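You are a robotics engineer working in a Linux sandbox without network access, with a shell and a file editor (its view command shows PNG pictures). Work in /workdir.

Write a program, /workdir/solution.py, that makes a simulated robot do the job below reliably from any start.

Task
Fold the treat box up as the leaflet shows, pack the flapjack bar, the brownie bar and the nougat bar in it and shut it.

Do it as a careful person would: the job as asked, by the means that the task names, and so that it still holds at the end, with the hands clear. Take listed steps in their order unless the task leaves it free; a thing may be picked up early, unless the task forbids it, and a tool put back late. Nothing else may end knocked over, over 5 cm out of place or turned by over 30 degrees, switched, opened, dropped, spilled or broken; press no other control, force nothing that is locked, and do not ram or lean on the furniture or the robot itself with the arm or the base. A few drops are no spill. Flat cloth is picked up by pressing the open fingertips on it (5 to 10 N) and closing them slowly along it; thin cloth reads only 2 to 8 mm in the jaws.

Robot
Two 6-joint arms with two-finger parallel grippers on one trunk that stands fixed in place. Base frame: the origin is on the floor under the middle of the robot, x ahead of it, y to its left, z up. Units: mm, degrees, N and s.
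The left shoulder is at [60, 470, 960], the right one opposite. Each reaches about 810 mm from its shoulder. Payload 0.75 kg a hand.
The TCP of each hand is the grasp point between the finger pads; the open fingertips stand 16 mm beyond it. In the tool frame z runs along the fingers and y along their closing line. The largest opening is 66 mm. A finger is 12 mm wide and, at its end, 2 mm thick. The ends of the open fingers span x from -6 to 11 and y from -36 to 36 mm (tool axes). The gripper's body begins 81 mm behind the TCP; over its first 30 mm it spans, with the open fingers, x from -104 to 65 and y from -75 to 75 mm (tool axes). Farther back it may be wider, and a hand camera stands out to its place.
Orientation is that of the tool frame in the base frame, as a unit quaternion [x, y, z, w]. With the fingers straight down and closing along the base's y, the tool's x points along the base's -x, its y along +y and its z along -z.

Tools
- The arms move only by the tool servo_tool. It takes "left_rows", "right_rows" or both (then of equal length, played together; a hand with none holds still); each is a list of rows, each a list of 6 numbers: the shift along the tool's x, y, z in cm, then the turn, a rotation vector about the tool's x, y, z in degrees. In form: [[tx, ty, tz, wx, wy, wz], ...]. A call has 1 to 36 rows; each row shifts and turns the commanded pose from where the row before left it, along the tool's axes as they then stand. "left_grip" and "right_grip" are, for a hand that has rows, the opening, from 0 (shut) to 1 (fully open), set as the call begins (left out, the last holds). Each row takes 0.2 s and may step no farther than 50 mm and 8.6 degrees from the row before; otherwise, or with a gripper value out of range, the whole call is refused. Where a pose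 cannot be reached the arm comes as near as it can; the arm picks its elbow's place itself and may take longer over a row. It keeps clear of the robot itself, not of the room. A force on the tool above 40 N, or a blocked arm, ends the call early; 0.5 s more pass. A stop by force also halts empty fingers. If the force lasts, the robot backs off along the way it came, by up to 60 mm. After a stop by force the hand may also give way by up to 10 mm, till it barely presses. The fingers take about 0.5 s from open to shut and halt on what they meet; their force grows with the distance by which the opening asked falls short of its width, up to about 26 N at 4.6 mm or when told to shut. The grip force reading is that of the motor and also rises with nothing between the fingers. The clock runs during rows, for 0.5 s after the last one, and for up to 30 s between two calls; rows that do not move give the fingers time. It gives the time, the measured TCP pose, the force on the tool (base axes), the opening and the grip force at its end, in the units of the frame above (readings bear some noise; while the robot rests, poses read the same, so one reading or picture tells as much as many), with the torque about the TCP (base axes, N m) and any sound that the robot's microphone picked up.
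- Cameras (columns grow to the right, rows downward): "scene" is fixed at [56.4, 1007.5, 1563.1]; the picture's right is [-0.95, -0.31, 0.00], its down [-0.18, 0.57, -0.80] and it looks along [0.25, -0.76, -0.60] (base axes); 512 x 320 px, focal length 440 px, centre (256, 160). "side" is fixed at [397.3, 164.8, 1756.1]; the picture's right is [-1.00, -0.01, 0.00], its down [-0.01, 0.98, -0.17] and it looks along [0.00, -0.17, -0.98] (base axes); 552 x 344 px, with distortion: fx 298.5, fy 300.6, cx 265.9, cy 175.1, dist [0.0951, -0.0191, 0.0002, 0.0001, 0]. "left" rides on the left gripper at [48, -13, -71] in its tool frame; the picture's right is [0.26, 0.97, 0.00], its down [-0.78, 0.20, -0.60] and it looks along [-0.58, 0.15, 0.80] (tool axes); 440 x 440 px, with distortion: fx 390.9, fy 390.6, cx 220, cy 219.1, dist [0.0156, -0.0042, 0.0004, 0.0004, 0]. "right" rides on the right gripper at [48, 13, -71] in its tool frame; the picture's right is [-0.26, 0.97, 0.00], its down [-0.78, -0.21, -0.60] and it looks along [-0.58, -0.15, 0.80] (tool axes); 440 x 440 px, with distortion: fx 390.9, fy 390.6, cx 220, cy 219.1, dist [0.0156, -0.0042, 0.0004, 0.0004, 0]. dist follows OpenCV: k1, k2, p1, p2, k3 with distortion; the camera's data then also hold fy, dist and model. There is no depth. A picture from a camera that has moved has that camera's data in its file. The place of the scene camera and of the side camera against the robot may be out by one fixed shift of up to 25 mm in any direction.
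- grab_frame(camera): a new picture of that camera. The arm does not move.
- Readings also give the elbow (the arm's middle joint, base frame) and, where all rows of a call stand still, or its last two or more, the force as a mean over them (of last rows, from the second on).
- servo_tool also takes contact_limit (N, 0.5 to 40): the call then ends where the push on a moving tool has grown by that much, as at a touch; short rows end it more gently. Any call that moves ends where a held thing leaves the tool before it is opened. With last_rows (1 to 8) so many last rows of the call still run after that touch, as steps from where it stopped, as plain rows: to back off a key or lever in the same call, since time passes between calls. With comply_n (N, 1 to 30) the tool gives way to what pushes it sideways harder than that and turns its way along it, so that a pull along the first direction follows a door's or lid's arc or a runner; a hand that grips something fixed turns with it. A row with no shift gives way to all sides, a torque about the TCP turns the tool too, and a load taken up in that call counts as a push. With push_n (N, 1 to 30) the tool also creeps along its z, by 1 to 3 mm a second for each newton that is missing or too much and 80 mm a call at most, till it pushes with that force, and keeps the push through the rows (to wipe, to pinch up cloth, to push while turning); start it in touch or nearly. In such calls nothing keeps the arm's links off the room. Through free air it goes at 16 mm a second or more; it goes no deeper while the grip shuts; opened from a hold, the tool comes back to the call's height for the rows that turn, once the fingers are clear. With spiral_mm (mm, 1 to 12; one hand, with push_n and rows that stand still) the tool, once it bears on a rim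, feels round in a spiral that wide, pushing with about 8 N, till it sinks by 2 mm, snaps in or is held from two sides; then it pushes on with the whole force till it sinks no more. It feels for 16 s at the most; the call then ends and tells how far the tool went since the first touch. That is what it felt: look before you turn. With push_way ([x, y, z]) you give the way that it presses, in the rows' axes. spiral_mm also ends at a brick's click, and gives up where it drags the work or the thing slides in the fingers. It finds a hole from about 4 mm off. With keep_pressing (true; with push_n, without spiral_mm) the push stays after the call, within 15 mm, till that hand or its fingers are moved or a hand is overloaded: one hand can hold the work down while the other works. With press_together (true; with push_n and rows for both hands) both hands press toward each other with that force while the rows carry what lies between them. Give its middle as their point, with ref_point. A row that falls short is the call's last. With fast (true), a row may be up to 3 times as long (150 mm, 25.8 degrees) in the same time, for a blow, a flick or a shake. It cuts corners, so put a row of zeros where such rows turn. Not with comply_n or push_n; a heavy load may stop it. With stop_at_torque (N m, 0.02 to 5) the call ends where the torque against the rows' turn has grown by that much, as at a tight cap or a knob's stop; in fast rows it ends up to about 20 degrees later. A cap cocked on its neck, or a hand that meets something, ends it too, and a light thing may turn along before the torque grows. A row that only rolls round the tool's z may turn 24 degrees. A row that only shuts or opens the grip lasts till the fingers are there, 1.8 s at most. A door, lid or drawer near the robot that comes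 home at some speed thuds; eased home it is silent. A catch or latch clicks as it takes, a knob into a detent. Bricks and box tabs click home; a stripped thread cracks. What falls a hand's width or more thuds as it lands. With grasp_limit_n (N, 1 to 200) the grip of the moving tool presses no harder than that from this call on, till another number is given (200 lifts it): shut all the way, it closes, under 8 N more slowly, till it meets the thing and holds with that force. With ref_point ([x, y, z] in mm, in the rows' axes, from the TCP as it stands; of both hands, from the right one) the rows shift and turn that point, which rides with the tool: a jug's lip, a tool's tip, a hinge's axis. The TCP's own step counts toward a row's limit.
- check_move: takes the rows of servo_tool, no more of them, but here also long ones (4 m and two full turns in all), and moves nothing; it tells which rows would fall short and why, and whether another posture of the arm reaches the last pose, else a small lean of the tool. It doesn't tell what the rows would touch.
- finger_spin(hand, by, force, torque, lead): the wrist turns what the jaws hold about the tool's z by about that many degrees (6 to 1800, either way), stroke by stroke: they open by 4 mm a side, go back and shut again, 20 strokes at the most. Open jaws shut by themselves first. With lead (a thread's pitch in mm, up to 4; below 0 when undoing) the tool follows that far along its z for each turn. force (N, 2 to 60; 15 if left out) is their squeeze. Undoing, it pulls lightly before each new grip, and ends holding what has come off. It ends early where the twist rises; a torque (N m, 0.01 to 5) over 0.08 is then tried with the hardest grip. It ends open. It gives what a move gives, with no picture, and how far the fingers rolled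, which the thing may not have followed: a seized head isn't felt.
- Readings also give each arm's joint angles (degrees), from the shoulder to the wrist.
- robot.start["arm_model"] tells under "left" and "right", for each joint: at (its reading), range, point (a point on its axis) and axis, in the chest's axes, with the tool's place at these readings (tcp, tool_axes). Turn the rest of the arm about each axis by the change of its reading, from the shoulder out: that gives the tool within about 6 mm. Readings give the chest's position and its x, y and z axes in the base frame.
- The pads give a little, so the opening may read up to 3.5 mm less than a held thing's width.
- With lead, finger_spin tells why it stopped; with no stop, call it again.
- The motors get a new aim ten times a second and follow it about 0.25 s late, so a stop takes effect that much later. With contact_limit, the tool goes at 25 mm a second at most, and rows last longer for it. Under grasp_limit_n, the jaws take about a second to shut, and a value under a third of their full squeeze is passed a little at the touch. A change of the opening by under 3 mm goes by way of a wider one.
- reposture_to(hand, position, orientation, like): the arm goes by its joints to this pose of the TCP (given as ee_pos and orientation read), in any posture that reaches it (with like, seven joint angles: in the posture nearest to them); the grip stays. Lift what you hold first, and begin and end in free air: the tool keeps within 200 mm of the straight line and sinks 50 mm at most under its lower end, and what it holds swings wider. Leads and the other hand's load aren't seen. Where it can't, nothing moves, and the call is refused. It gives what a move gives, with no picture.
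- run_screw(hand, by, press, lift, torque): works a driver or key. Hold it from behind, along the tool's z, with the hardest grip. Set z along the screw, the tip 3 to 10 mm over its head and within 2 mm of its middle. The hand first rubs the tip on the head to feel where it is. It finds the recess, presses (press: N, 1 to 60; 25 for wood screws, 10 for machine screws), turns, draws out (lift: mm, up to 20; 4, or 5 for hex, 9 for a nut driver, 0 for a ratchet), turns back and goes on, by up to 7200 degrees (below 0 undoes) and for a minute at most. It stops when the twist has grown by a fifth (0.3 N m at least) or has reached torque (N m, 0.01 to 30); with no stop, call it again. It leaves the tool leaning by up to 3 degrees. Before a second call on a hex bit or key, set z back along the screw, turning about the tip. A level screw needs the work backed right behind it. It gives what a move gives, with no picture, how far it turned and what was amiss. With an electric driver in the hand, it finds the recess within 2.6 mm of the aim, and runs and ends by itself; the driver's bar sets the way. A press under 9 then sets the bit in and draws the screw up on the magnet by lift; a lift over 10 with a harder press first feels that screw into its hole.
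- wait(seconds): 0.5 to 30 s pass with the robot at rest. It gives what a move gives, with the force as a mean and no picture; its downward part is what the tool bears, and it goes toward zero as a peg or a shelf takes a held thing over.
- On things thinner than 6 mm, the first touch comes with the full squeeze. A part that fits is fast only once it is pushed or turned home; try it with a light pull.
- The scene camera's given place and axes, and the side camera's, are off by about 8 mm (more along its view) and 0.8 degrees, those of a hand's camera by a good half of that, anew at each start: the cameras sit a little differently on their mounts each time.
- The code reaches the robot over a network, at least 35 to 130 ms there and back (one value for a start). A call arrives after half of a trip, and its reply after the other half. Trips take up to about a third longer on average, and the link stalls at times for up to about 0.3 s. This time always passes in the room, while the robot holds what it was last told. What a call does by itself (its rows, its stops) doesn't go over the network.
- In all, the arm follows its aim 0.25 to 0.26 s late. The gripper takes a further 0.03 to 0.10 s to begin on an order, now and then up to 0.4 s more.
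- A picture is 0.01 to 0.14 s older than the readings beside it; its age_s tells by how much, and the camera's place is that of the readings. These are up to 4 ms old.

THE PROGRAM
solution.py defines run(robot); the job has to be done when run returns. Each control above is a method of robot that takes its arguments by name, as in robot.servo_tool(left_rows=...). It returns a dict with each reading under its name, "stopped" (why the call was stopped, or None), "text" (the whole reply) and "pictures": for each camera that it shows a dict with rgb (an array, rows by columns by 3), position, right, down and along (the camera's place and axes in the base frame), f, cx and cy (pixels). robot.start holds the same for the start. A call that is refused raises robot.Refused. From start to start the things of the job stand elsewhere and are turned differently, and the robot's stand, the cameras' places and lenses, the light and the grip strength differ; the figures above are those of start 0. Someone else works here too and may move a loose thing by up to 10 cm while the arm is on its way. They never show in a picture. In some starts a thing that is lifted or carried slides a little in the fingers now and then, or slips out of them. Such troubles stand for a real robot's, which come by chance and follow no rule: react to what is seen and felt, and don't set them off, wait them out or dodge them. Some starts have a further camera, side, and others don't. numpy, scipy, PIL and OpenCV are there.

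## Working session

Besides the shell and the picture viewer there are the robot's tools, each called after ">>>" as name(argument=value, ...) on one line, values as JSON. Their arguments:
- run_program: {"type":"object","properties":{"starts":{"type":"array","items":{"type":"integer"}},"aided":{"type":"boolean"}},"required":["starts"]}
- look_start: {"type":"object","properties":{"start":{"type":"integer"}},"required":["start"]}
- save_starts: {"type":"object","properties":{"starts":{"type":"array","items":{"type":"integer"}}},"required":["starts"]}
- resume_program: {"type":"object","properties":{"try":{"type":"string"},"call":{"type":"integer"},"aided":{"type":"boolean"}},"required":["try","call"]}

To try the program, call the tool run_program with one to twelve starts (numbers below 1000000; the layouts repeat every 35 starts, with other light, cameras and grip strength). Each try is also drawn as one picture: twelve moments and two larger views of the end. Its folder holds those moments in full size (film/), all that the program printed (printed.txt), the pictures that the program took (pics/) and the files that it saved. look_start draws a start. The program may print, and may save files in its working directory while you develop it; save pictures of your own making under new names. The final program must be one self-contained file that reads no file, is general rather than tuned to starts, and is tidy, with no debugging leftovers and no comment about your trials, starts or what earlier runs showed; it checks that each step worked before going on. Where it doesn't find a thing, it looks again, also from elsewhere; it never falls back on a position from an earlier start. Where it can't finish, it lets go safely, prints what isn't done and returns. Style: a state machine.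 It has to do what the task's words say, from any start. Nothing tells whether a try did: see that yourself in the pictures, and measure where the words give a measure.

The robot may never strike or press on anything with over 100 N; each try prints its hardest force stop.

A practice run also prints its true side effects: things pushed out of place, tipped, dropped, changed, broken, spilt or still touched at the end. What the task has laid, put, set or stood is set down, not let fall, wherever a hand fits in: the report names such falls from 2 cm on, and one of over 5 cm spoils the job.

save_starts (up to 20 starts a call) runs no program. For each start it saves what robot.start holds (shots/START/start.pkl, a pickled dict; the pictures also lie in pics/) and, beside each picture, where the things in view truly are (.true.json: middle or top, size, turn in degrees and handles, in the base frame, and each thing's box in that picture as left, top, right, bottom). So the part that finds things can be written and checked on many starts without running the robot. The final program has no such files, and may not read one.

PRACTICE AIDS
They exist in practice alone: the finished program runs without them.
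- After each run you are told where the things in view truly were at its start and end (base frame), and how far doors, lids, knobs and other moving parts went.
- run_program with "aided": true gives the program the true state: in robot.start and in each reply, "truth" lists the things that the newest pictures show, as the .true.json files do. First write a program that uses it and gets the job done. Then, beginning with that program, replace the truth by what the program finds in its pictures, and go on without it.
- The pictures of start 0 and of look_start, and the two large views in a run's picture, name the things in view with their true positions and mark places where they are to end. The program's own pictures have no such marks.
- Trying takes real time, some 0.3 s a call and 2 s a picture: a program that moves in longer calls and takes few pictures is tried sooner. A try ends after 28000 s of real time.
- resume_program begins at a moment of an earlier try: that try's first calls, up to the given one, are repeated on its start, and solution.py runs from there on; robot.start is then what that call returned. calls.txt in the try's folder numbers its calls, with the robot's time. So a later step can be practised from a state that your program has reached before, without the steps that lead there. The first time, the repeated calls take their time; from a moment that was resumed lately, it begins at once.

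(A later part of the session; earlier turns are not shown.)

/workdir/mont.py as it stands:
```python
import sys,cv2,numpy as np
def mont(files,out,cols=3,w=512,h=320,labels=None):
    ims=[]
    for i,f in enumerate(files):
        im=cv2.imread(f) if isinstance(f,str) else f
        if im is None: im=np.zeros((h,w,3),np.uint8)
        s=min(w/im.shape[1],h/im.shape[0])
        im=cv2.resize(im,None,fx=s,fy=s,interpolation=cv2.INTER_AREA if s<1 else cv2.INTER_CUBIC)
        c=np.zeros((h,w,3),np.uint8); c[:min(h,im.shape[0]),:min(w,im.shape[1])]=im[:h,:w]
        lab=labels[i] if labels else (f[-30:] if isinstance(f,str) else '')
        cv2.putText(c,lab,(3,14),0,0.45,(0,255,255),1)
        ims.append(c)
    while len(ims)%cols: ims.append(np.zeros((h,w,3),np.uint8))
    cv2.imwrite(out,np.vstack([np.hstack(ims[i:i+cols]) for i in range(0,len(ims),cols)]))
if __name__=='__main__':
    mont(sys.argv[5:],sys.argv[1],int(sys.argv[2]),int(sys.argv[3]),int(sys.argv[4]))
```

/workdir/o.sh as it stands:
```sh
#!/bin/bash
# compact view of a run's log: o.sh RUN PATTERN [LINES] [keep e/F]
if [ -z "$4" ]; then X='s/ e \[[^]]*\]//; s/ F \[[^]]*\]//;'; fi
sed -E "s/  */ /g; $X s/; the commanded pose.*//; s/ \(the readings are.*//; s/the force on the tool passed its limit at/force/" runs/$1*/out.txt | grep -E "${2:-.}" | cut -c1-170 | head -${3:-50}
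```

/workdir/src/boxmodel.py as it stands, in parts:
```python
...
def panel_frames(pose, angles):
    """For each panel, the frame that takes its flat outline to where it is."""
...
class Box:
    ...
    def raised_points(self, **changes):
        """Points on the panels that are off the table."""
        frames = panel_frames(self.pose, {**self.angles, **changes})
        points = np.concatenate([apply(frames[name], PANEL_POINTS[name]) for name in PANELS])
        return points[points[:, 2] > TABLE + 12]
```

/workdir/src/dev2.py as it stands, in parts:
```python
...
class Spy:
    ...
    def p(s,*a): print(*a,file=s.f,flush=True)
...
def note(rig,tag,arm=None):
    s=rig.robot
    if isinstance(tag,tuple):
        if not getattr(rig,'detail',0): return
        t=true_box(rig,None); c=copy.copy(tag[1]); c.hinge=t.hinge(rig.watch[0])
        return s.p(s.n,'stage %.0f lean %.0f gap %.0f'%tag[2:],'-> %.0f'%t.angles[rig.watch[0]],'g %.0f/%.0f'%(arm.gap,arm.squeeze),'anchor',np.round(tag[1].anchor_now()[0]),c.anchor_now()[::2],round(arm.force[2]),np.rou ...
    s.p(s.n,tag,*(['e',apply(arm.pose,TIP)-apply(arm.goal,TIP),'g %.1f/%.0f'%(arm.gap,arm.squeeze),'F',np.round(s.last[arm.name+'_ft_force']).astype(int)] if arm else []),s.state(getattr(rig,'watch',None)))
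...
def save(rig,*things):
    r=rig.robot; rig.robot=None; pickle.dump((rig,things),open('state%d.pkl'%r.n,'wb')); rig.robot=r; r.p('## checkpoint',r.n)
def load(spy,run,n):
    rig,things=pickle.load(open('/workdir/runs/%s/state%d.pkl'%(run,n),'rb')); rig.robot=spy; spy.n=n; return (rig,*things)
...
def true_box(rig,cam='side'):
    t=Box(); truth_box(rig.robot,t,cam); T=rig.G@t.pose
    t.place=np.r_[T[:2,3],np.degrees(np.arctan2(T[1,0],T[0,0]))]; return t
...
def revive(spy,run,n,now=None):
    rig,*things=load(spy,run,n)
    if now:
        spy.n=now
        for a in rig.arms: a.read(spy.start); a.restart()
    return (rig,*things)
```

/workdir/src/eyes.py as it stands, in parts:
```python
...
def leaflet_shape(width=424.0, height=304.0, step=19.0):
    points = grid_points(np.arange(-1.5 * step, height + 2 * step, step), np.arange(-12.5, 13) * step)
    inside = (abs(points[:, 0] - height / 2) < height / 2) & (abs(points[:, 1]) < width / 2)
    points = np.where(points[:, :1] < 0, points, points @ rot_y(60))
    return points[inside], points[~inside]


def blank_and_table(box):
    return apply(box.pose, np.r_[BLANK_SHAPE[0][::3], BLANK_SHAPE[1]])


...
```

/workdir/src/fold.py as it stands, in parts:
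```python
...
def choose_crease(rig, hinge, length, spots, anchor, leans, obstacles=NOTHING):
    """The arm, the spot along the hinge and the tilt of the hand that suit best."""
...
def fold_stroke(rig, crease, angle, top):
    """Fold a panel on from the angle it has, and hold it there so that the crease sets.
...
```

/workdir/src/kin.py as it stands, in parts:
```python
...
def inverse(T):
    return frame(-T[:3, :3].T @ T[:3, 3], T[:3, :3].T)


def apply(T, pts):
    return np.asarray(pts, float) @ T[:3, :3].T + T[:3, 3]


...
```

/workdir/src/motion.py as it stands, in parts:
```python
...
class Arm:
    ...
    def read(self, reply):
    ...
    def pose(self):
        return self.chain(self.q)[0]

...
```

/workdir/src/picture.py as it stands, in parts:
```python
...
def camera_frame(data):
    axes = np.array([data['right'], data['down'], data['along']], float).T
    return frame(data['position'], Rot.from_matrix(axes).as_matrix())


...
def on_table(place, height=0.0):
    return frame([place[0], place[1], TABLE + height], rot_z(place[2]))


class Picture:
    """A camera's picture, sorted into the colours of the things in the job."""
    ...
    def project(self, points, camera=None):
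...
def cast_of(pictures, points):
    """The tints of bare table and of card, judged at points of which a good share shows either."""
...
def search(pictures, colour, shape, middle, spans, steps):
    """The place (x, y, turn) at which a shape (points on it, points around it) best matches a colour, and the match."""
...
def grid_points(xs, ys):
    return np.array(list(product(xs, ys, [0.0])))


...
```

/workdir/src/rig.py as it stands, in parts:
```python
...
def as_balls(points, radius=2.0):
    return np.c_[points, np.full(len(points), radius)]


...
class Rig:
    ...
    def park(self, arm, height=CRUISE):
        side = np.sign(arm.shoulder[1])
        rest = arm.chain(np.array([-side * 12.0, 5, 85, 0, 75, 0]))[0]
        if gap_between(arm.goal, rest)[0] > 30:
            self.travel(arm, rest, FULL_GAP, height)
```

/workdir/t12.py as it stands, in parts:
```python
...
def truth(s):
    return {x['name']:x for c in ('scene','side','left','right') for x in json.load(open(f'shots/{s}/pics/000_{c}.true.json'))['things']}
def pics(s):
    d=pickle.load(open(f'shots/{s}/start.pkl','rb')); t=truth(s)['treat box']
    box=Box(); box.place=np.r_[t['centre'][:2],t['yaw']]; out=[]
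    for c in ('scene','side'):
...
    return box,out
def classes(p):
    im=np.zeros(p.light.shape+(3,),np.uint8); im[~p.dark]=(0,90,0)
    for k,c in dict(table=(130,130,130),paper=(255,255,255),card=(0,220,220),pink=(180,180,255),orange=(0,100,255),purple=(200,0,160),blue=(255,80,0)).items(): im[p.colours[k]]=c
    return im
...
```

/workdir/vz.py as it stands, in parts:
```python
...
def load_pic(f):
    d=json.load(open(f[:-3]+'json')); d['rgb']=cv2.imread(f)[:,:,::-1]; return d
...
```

```bash
cd /workdir && cat runs/051*/solution.py; cat runs/052*/solution.py; cat runs/059*/solution.py; cat vz.py t12.py t17.py; nproc; free -g
```

```text
import sys; sys.path.insert(0,'/workdir/src')
from lid import *
from dev2 import *
def run(robot):
    spy=Spy(robot); rig,box=load(spy,'050_start27',499)
    rig.watch=['back wall','lid','lid flap','left lid wing','right lid wing','left back ear','right back ear']
    lift_lid(rig,box); truth_box(spy,box); rig.note('lifted')
    raise_back(rig,box); let_go(rig,rig.right)
    for a in rig.arms: rig.park(a,TABLE+240)
    truth_box(spy,box);rig.note('ready');save(rig,box)
    rig.watch=['back wall','lid','lid flap']
    shut_lid(rig,box); save(rig,box)
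    rig.move(rig.left,gap=52)
    let_go(rig, rig.left)
    rig.note('lid released', rig.left)
    rig.wait(30);rig.note('later')
    rig.move(rig.right,lifted(rig.right.goal,40))
    for a in rig.arms: rig.park(a,TABLE+200)
    truth_box(spy,box);rig.note('end');save(rig,box)
import sys; sys.path.insert(0,'/workdir/src')
from lid import *
from dev2 import *
def run(robot):
    spy=Spy(robot); rig,box=load(spy,'051_start27',521)
    rig.watch=['back wall','lid','lid flap']
    shut_lid(rig,box); save(rig,box)
    rig.move(rig.left,gap=52)
    let_go(rig, rig.left)
    rig.note('lid released', rig.left)
    rig.wait(30);rig.note('later')
    rig.move(rig.right,lifted(rig.right.goal,40))
    for a in rig.arms: rig.park(a,TABLE+200)
    truth_box(spy,box);rig.note('end');save(rig,box)
import sys; sys.path.insert(0,'/workdir/src')
from bars import *
from dev2 import *
def stroke(rig,name,want=93):
    rig.watch=[name]; box=true_box(rig); a=box.angles[name]
    c=choose_crease(rig,box.hinge(name),panel_length(name),(0,),15 if a<40 else 30,(0,25,50),as_balls(box.raised_points()))
    fold_stroke(rig,c,a,overfold_for(want)+5)
def run(robot):
    spy=Spy(robot); rig,box=revive(spy,'054_start14',497); [a.read(spy.start) for a in rig.arms]
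    rig.park(rig.right); rig.park(rig.left)
    rig.detail=1
    N=('right lid wing','left lid wing','lid flap')
    for name in N:
        for k in range(2): stroke(rig,name)
    rig.park(rig.left); save(rig,box); rig.detail=1
    for name in N: stroke(rig,name)
import sys,pickle,time,json,glob,copy; sys.path.insert(0,'/workdir/src')
from eyes import *
from mont import mont
from t12 import classes
np.set_printoptions(suppress=True,linewidth=200,precision=1)
def load_pic(f):
    d=json.load(open(f[:-3]+'json')); d['rgb']=cv2.imread(f)[:,:,::-1]; return d
def overlay(p,box,found=None,k=1):
    im=cv2.resize(np.ascontiguousarray(np.uint8(p.data['rgb'])[:,:,::-1]),None,fx=k,fy=k,interpolation=cv2.INTER_CUBIC)
    for T,pn in zip(frames_of(box),PANELS.values()):
        o=np.concatenate([np.linspace(a,b,6) for a,b in zip(pn.outline,np.roll(pn.outline,-1,0))])
        cv2.polylines(im,[np.int32(np.clip(((p.project(apply(T,o))+.5)*k-.5)*16,-1e5,1e5))],True,(255,255,0),1,cv2.LINE_AA,4)
    if found is not None:
        for f in found: cv2.circle(im,tuple(np.int32(((f[4:6]+.5)*k-.5)*16).tolist()),20,(255,0,255) if f[9] else (0,0,255),-1,cv2.LINE_AA,4)
    return im
import sys,pickle,time,json; sys.path.insert(0,'src')
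from eyes import *
from mont import mont
np.set_printoptions(suppress=True,linewidth=200,precision=1)
def truth(s):
    return {x['name']:x for c in ('scene','side','left','right') for x in json.load(open(f'shots/{s}/pics/000_{c}.true.json'))['things']}
def pics(s):
    d=pickle.load(open(f'shots/{s}/start.pkl','rb')); t=truth(s)['treat box']
    box=Box(); box.place=np.r_[t['centre'][:2],t['yaw']]; out=[]
    for c in ('scene','side'):
        p=Picture(d['pictures'][c],camera_frame(d['pictures'][c])); p.sort_colours(cast_of([p],WORKTOP)); place_camera(p,box,True)
        out.append(Picture(p.data,p.camera,cast_of([p],blank_and_table(box))))
    return box,out
def classes(p):
    im=np.zeros(p.light.shape+(3,),np.uint8); im[~p.dark]=(0,90,0)
    for k,c in dict(table=(130,130,130),paper=(255,255,255),card=(0,220,220),pink=(180,180,255),orange=(0,100,255),purple=(200,0,160),blue=(255,80,0)).items(): im[p.colours[k]]=c
    return im
if __name__=='__main__':
    ims=[]
    for s in (0,3,9,15,24,27):
        box,ps=pics(s); ims+=[classes(p) for p in ps]
    mont(ims,'tmp/a.png',3,512,320,['']*12)
from vz import *
from bars import *
from t12 import pics,truth
out={}
for s in range(35):
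    box,ps=pics(s); T=truth(s); o=[]
    for b in the_bars():
        t=T[b.name]; t=np.r_[t['centre'][:2],t['yaw']]
        for pp in (ps[:1],ps):
            m=b.find_in(pp); d=b.place-t; d[2]=wrap(2*d[2])/2
            o.append('%.2f%s'%(m,'' if np.abs(d).max()<9 else ' '+str(np.round(d).astype(int))))
    l=[search(pp,'paper',leaflet_shape(),[650,100,0],(120,255,40),(15,15,8))[0] for pp in (ps[:1],ps)]
    print(s,' '.join(o),'|',np.round(l[1]).astype(int),np.round(l[0]-l[1]).astype(int))
2
               total        used        free      shared  buff/cache   available
Mem:               3           0           3           0           0           3
Swap:              0           0           0
```

View /workdir/start0/pics/000_scene.png

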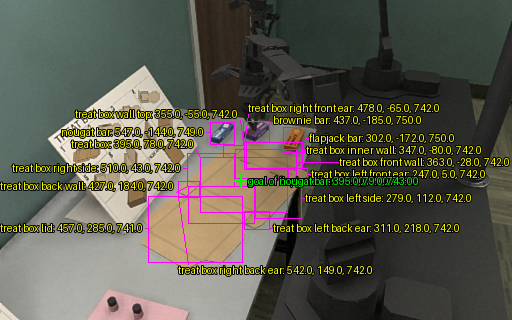

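```bash
cd /workdir && ls runs/054_start14/state* runs/054_start5/state*; cat > solution.py <<'E'
import sys; sys.path.insert(0,'/workdir/src')
from bars import *
from dev2 import *
import front
def run(robot):
    spy=Spy(robot); rig,box=revive(spy,'054_start5',367); [a.read(spy.start) for a in rig.arms]
    rig.park(rig.left)
    rig.watch=['wall top','front wall','inner wall','left side','right side','left front ear','right front ear']
    rig.detail=1
    for k in range(2):
        box=true_box(rig); rig.note('before')
        edge=apply(inverse(box.pose)@panel_frames(box.pose,box.angles)['inner wall'],[0,-187.5,0])
        a=np.degrees(np.arctan2(edge[2],-134.6-edge[1])); spy.p('edge',edge,a)
        hinge=box.pose@PANELS['wall top'].hinge
        c=choose_crease(rig,hinge,53,(0,),8.5,(0,20,35),as_balls(box.raised_points()))
        spy.p('==',c.arm.name,c.along,c.side,c.tilts)
        fold_stroke(rig,c,a,60)
        save(rig,box)
    box=true_box(rig); rig.note('before')
    edge=apply(inverse(box.pose)@panel_frames(box.pose,box.angles)['inner wall'],[0,-187.5,0]); spy.p(edge)
E
```

```text
runs/054_start14/state331.pkl
runs/054_start14/state402.pkl
runs/054_start14/state443.pkl
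runs/054_start14/state497.pkl
runs/054_start14/state822.pkl
runs/054_start5/state255.pkl
runs/054_start5/state324.pkl
runs/054_start5/state367.pkl
runs/054_start5/state429.pkl
runs/054_start5/state756.pkl
```

>>> resume_program(try="054_start5", call=367, aided=true)

```text
start 5: the program ran to its end; ended at 889 s after 32 calls; force stops 0; side effects: none; picture: runs/060_start5/film.png
truly, at the start (base frame, mm): treat box middle [397.0, 81.0, 741.0], turned 25.0 degrees; flapjack bar middle [319.0, -250.0, 750.0], turned -113.0 degrees; treat box inside top [397.0, 82.0, 743.0], turned 25.0 degrees; brownie bar middle [427.0, -321.0, 750.0], turned 6.0 degrees; nougat bar middle [548.0, -175.0, 749.0], turned -38.0 degrees; treat box left side middle [289.0, 29.0, 741.0], turned to 0.0 degrees (shut 90.0, open 0.0); treat box left front ear middle [337.0, -73.0, 741.0], turned to -0.0 degrees (shut 90.0, open 0.0); treat box left back ear middle [241.0, 128.0, 741.0], turned to 0.0 degrees (shut 90.0, open 0.0); treat box front wall middle [445.0, -19.0, 741.0], turned to -0.0 degrees (shut 90.0, open 0.0); treat box wall top middle [457.0, -44.0, 741.0], turned to -0.0 degrees (shut 90.0, open 0.0); treat box back wall middle [350.0, 181.0, 741.0], turned to -0.0 degrees (shut 90.0, open 0.0); treat box inner wall middle [468.0, -68.0, 741.0], turned to -0.0 degrees (shut 90.0, open 0.0); treat box left lid wing middle [203.0, 231.0, 741.0], turned to 0.0 degrees (shut 90.0, open 0.0); treat box right side middle [506.0, 133.0, 741.0], turned to 0.0 degrees (shut 90.0, open 0.0); treat box right front ear middle [555.0, 31.0, 741.0], turned to -0.0 degrees (shut 90.0, open 0.0); treat box lid middle [304.0, 276.0, 741.0], turned to -0.0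 degrees (shut 90.0, open 0.0)
truly, at the end (base frame, mm): treat box middle [390.0, 73.0, 742.0], turned 4.0 degrees; flapjack bar middle [319.0, -250.0, 750.0], turned -113.0 degrees; treat box inside top [390.0, 75.0, 743.0], turned 4.0 degrees; brownie bar middle [427.0, -321.0, 750.0], turned 6.0 degrees; nougat bar middle [548.0, -175.0, 749.0], turned -38.0 degrees; treat box inner wall middle [401.0, -91.0, 744.0], turned to 3.9 degrees (shut 90.0, open 0.0); treat box wall top middle [399.0, -65.0, 742.0], turned to 1.3 degrees (shut 90.0, open 0.0); treat box front wall middle [397.0, -37.0, 742.0], turned to -0.1 degrees (shut 90.0, open 0.0); treat box left front ear middle [326.0, -20.0, 768.0], turned to 79.9 degrees (shut 90.0, open 0.0); treat box right front ear middle [465.0, -6.0, 768.0], turned to 88.3 degrees (shut 90.0, open 0.0); treat box left side middle [292.0, 66.0, 766.0], turned to 85.3 degrees (shut 90.0, open 0.0); treat box right side middle [489.0, 80.0, 766.0], turned to 84.0 degrees (shut 90.0, open 0.0); treat box left back ear middle [313.0, 153.0, 768.0], turned to 87.0 degrees (shut 90.0, open 0.0); treat box right back ear middle [456.0, 161.0, 768.0], turned to 90.0 degrees (shut 90.0, open 0.0); treat box back wall middle [382.0, 184.0, 741.0], turned to 0.0 degrees (shut 90.0, open 0.0); thumb screw middle [465.0, 465.0, 763.0], turned 90.0 degrees
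truly, parts that move: treat box left side turns from 90 (shut) to 0 (open) degrees: 0 at the start, 0 to 144.2 on the way, 85.3 at the end; treat box left front ear turns from 90 (shut) to 0 (open) degrees: -0 at the start, -23.8 to 144.8 on the way, 79.9 at the end; treat box left back ear turns from 90 (shut) to 0 (open) degrees: 0 at the start, -23.9 to 149.5 on the way, 87 at the end; treat box front wall turns from 90 (shut) to 0 (open) degrees: -0 at the start, -0.1 to 0.4 on the way, -0.1 at the end; treat box wall top turns from 90 (shut) to 0 (open) degrees: -0 at the start, -0 to 1.3 on the way, 1.3 at the end; treat box back wall turns from 90 (shut) to 0 (open) degrees: -0 at the start, -0.1 to 0.3 on the way, 0 at the end; treat box inner wall turns from 90 (shut) to 0 (open) degrees: -0 at the start, -0.6 to 3.9 on the way, 3.9 at the end; treat box left lid wing turns from 90 (shut) to 0 (open) degrees: 0 at the start, 0 to 0.3 on the way, 0.3 at the end
```

```bash
cd /workdir && ./o.sh 060 . 50 1
```

```text
368 before [407, 60] -1 L=85 R=84 LF=84 RF=88 F=0 T=0 I=-0
edge [ -0. -187.5 0.6] 0.6722011273494758
== right 0 -1 (-20, -30)
374 stage 1 lean -2 gap 66 -> 0 g 66/0 anchor 7.0 [7.2 2.6] -24 [ 0 -2 23]
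376 stage 1 lean -2 gap 66 -> 0 g 66/0 anchor 8.0 [7.4 2.7] -31 [ 0 -1 28]
377 shut 61.5 lean -2.1 e [ 1.5 -3.5 -0.3] g 63.8/7 F [-4 -8 27] [408, 60] -1 L=85 R=84 LF=84 RF=88 F=-0 T=0 I=-0
378 top 41 32 58.4 e [ 6.7 2. -4. ] g 47.1/0 F [ 1 -5 21] [403, 64] 2 L=90 R=84 LF=102 RF=88 F=-0 T=1 I=-1
379 held e [ 6.5 2.3 -3.9] g 46.9/0 F [ 2 -3 21] [403, 64] 2 L=90 R=84 LF=102 RF=88 F=-0 T=1 I=-1
383 released e [ 3.4 -0.6 2.2] g 66.0/0 F [ 4 6 -4] [398, 66] 2 L=85 R=84 LF=84 RF=88 F=-0 T=1 I=-1
## checkpoint 383
384 before [398, 66] 2 L=85 R=84 LF=84 RF=88 F=-0 T=1 I=-1
edge [ 0. -187.5 0.3] 0.2863894814777203
== right 0 -1 (-10, -20)
389 stage 0 lean -2 gap 66 -> 1 g 66/0 anchor 9.0 [8.9 1.8] -24 [-4 -9 21]
391 stage 0 lean -2 gap 66 -> 1 g 66/0 anchor 9.0 [9. 1.8] -31 [-3 -6 25]
392 shut 61.6 lean -2.2 e [-0.2 -0.3 -0.9] g 61.4/8 F [-4 -9 26] [399, 66] 2 L=85 R=84 LF=84 RF=88 F=-0 T=1 I=-0
393 top 40 32 58.5 e [ 6.1 -0.4 -4. ] g 46.9/0 F [ 1 -8 25] [395, 70] 4 L=92 R=84 LF=80 RF=88 F=-0 T=1 I=4
394 held e [ 6.3 -0.1 -4. ] g 46.6/0 F [ 0 -6 24] [394, 70] 4 L=92 R=84 LF=80 RF=88 F=-0 T=1 I=4
398 released e [ 0.8 0. -0.6] g 65.8/0 F [ 5 6 -3] [390, 73] 4 L=85 R=84 LF=80 RF=88 F=-0 T=1 I=4
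## checkpoint 398
399 before [390, 73] 4 L=85 R=84 LF=80 RF=88 F=-0 T=1 I=4
[ 0. -187.3 4.2]
```

```bash
cd /workdir && cat > t19.py <<'E'
from vz import *
from t12 import truth
ims=[]
for s in range(35):
    T=json.load(open(f'shots/{s}/pics/000_right.true.json'))['things']
    for t in T:
        if t['name'].endswith(' bar') and 'goal' not in t['name']:
            b=t['box']
            if b[0]>10 and b[1]>10 and b[2]<430 and b[3]<330 and len(ims)<8:
                im=cv2.imread(f'shots/{s}/pics/000_right.png'); c=((b[0]+b[2])//2,(b[1]+b[3])//2)
                ims.append(cv2.getRectSubPix(im,(240,240),(float(c[0]),float(c[1]))))
print(len(ims)); mont(ims,'tmp/a.png',4,240,240,['']*8)
names={}
for s in range(35):
    for k,t in truth(s).items():
        if not k.startswith('treat') : names.setdefault(k,[]).append((s,t.get('size'),t.get('centre')))
for k,v in names.items(): print(k,len(v),v[0],v[-1])
E
python3 t19.py
```

```text
Traceback (most recent call last):
  File "/workdir/t19.py", line 8, in <module>
    b=t['box']
      ~^^^^^^^
KeyError: 'box'
```

```bash
cd /workdir && python3 -c "
import json;T=json.load(open('shots/0/pics/000_right.true.json'))['things'];print(T[0])"; 
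```

```text
{'name': 'treat box', 'centre': [395.0, 78.0, 742.0], 'size': [193.0, 173.0, 3.0], 'yaw': -17.0, 'tilt': 0, 'foot_top_z': [740.0, 743.0]}
```

```bash
cd /workdir && cat > t19.py <<'E'
from vz import *
from t12 import truth
ims=[]
for s in range(35):
    d=load_pic(f'shots/{s}/pics/000_right.png'); p=Picture(d,camera_frame(d))
    for t in truth(s).values():
        if t['name'].endswith(' bar') and 'goal' not in t['name']:
            c=p.project(np.array(t['centre']))
            if 100<c[0]<340 and 90<c[1]<260 and len(ims)<8:
                im=cv2.imread(f'shots/{s}/pics/000_right.png')
                ims.append(cv2.getRectSubPix(im,(240,240),(float(c[0]),float(c[1]))))
print(len(ims)); mont(ims,'tmp/a.png',4,240,240,['']*8)
names={}
for s in range(35):
    for k,t in truth(s).items():
        if not k.startswith('treat') : names.setdefault(k,[]).append((s,t.get('size'),t.get('centre')))
for k,v in names.items(): print(k,len(v),v[0],v[-1])
E
python3 t19.py
```

```text
8
flapjack bar 35 (0, [115.0, 42.0, 20.0], [302.0, -172.0, 750.0]) (34, [115.0, 42.0, 20.0], [319.0, -158.0, 752.0])
brownie bar 35 (0, [90.0, 48.0, 21.0], [437.0, -185.0, 750.0]) (34, [90.0, 48.0, 21.0], [635.0, -184.0, 750.0])
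nougat bar 35 (0, [105.0, 36.0, 19.0], [547.0, -144.0, 749.0]) (34, [105.0, 36.0, 19.0], [489.0, -184.0, 749.0])
box leaflet 1 (31, [420.0, 193.0, 265.0], [677.0, 71.0, 873.0]) (31, [420.0, 193.0, 265.0], [677.0, 71.0, 873.0])
```

View /workdir/tmp/a.png

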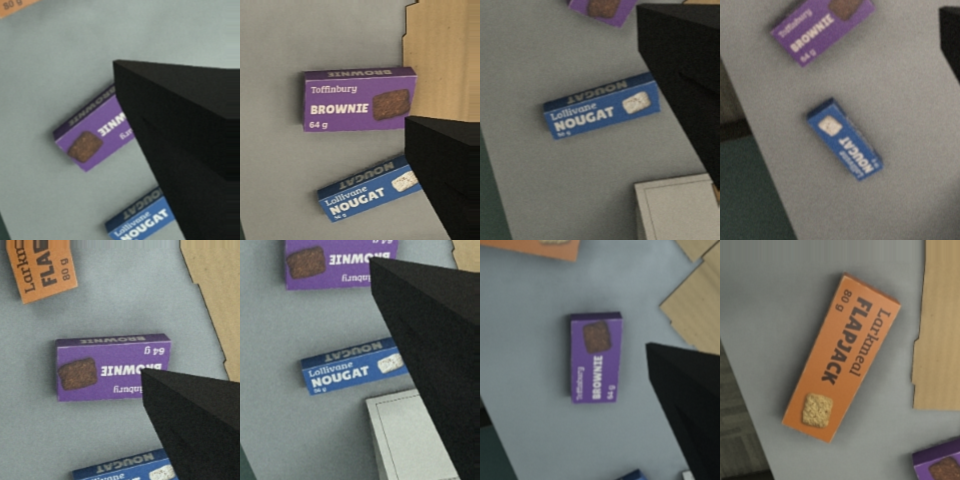

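```bash
cd /workdir && cat > t20.py <<'E'
from vz import *
from bars import *
from t12 import pics,truth
import os
if not os.path.exists('tmp/ov.pkl'):
    D={}
    for s in range(35):
        box,ps=pics(s); place,_=search(ps,'paper',leaflet_shape(),[650,100,0],(120,255,40),(15,15,8))
        D[s]=(box.place,[(p.data,p.camera,cast_of([p],blank_and_table(box))) for p in ps],apply(on_table(place),leaflet_shape()[0]))
    pickle.dump(D,open('tmp/ov.pkl','wb'))
D=pickle.load(open('tmp/ov.pkl','rb'))
if __name__=='__main__':
    xs,ys=np.arange(900,100,-10),np.arange(900,-700,-10); G=(grid_points(xs,ys)+[0,0,TABLE]).reshape(len(xs),len(ys),3)
    ims=[]
    for s in range(35):
        p=Picture(*D[s][1][0]); c=classes(p); im=np.stack([p.at(c[...,i],G) for i in range(3)],-1)
        ims.append(cv2.resize(im,(240,120),interpolation=cv2.INTER_NEAREST))
    mont(ims,'tmp/a.png',5,240,120,[str(s) for s in range(35)])
E
python3 t20.py
```

```text
(no output)
```

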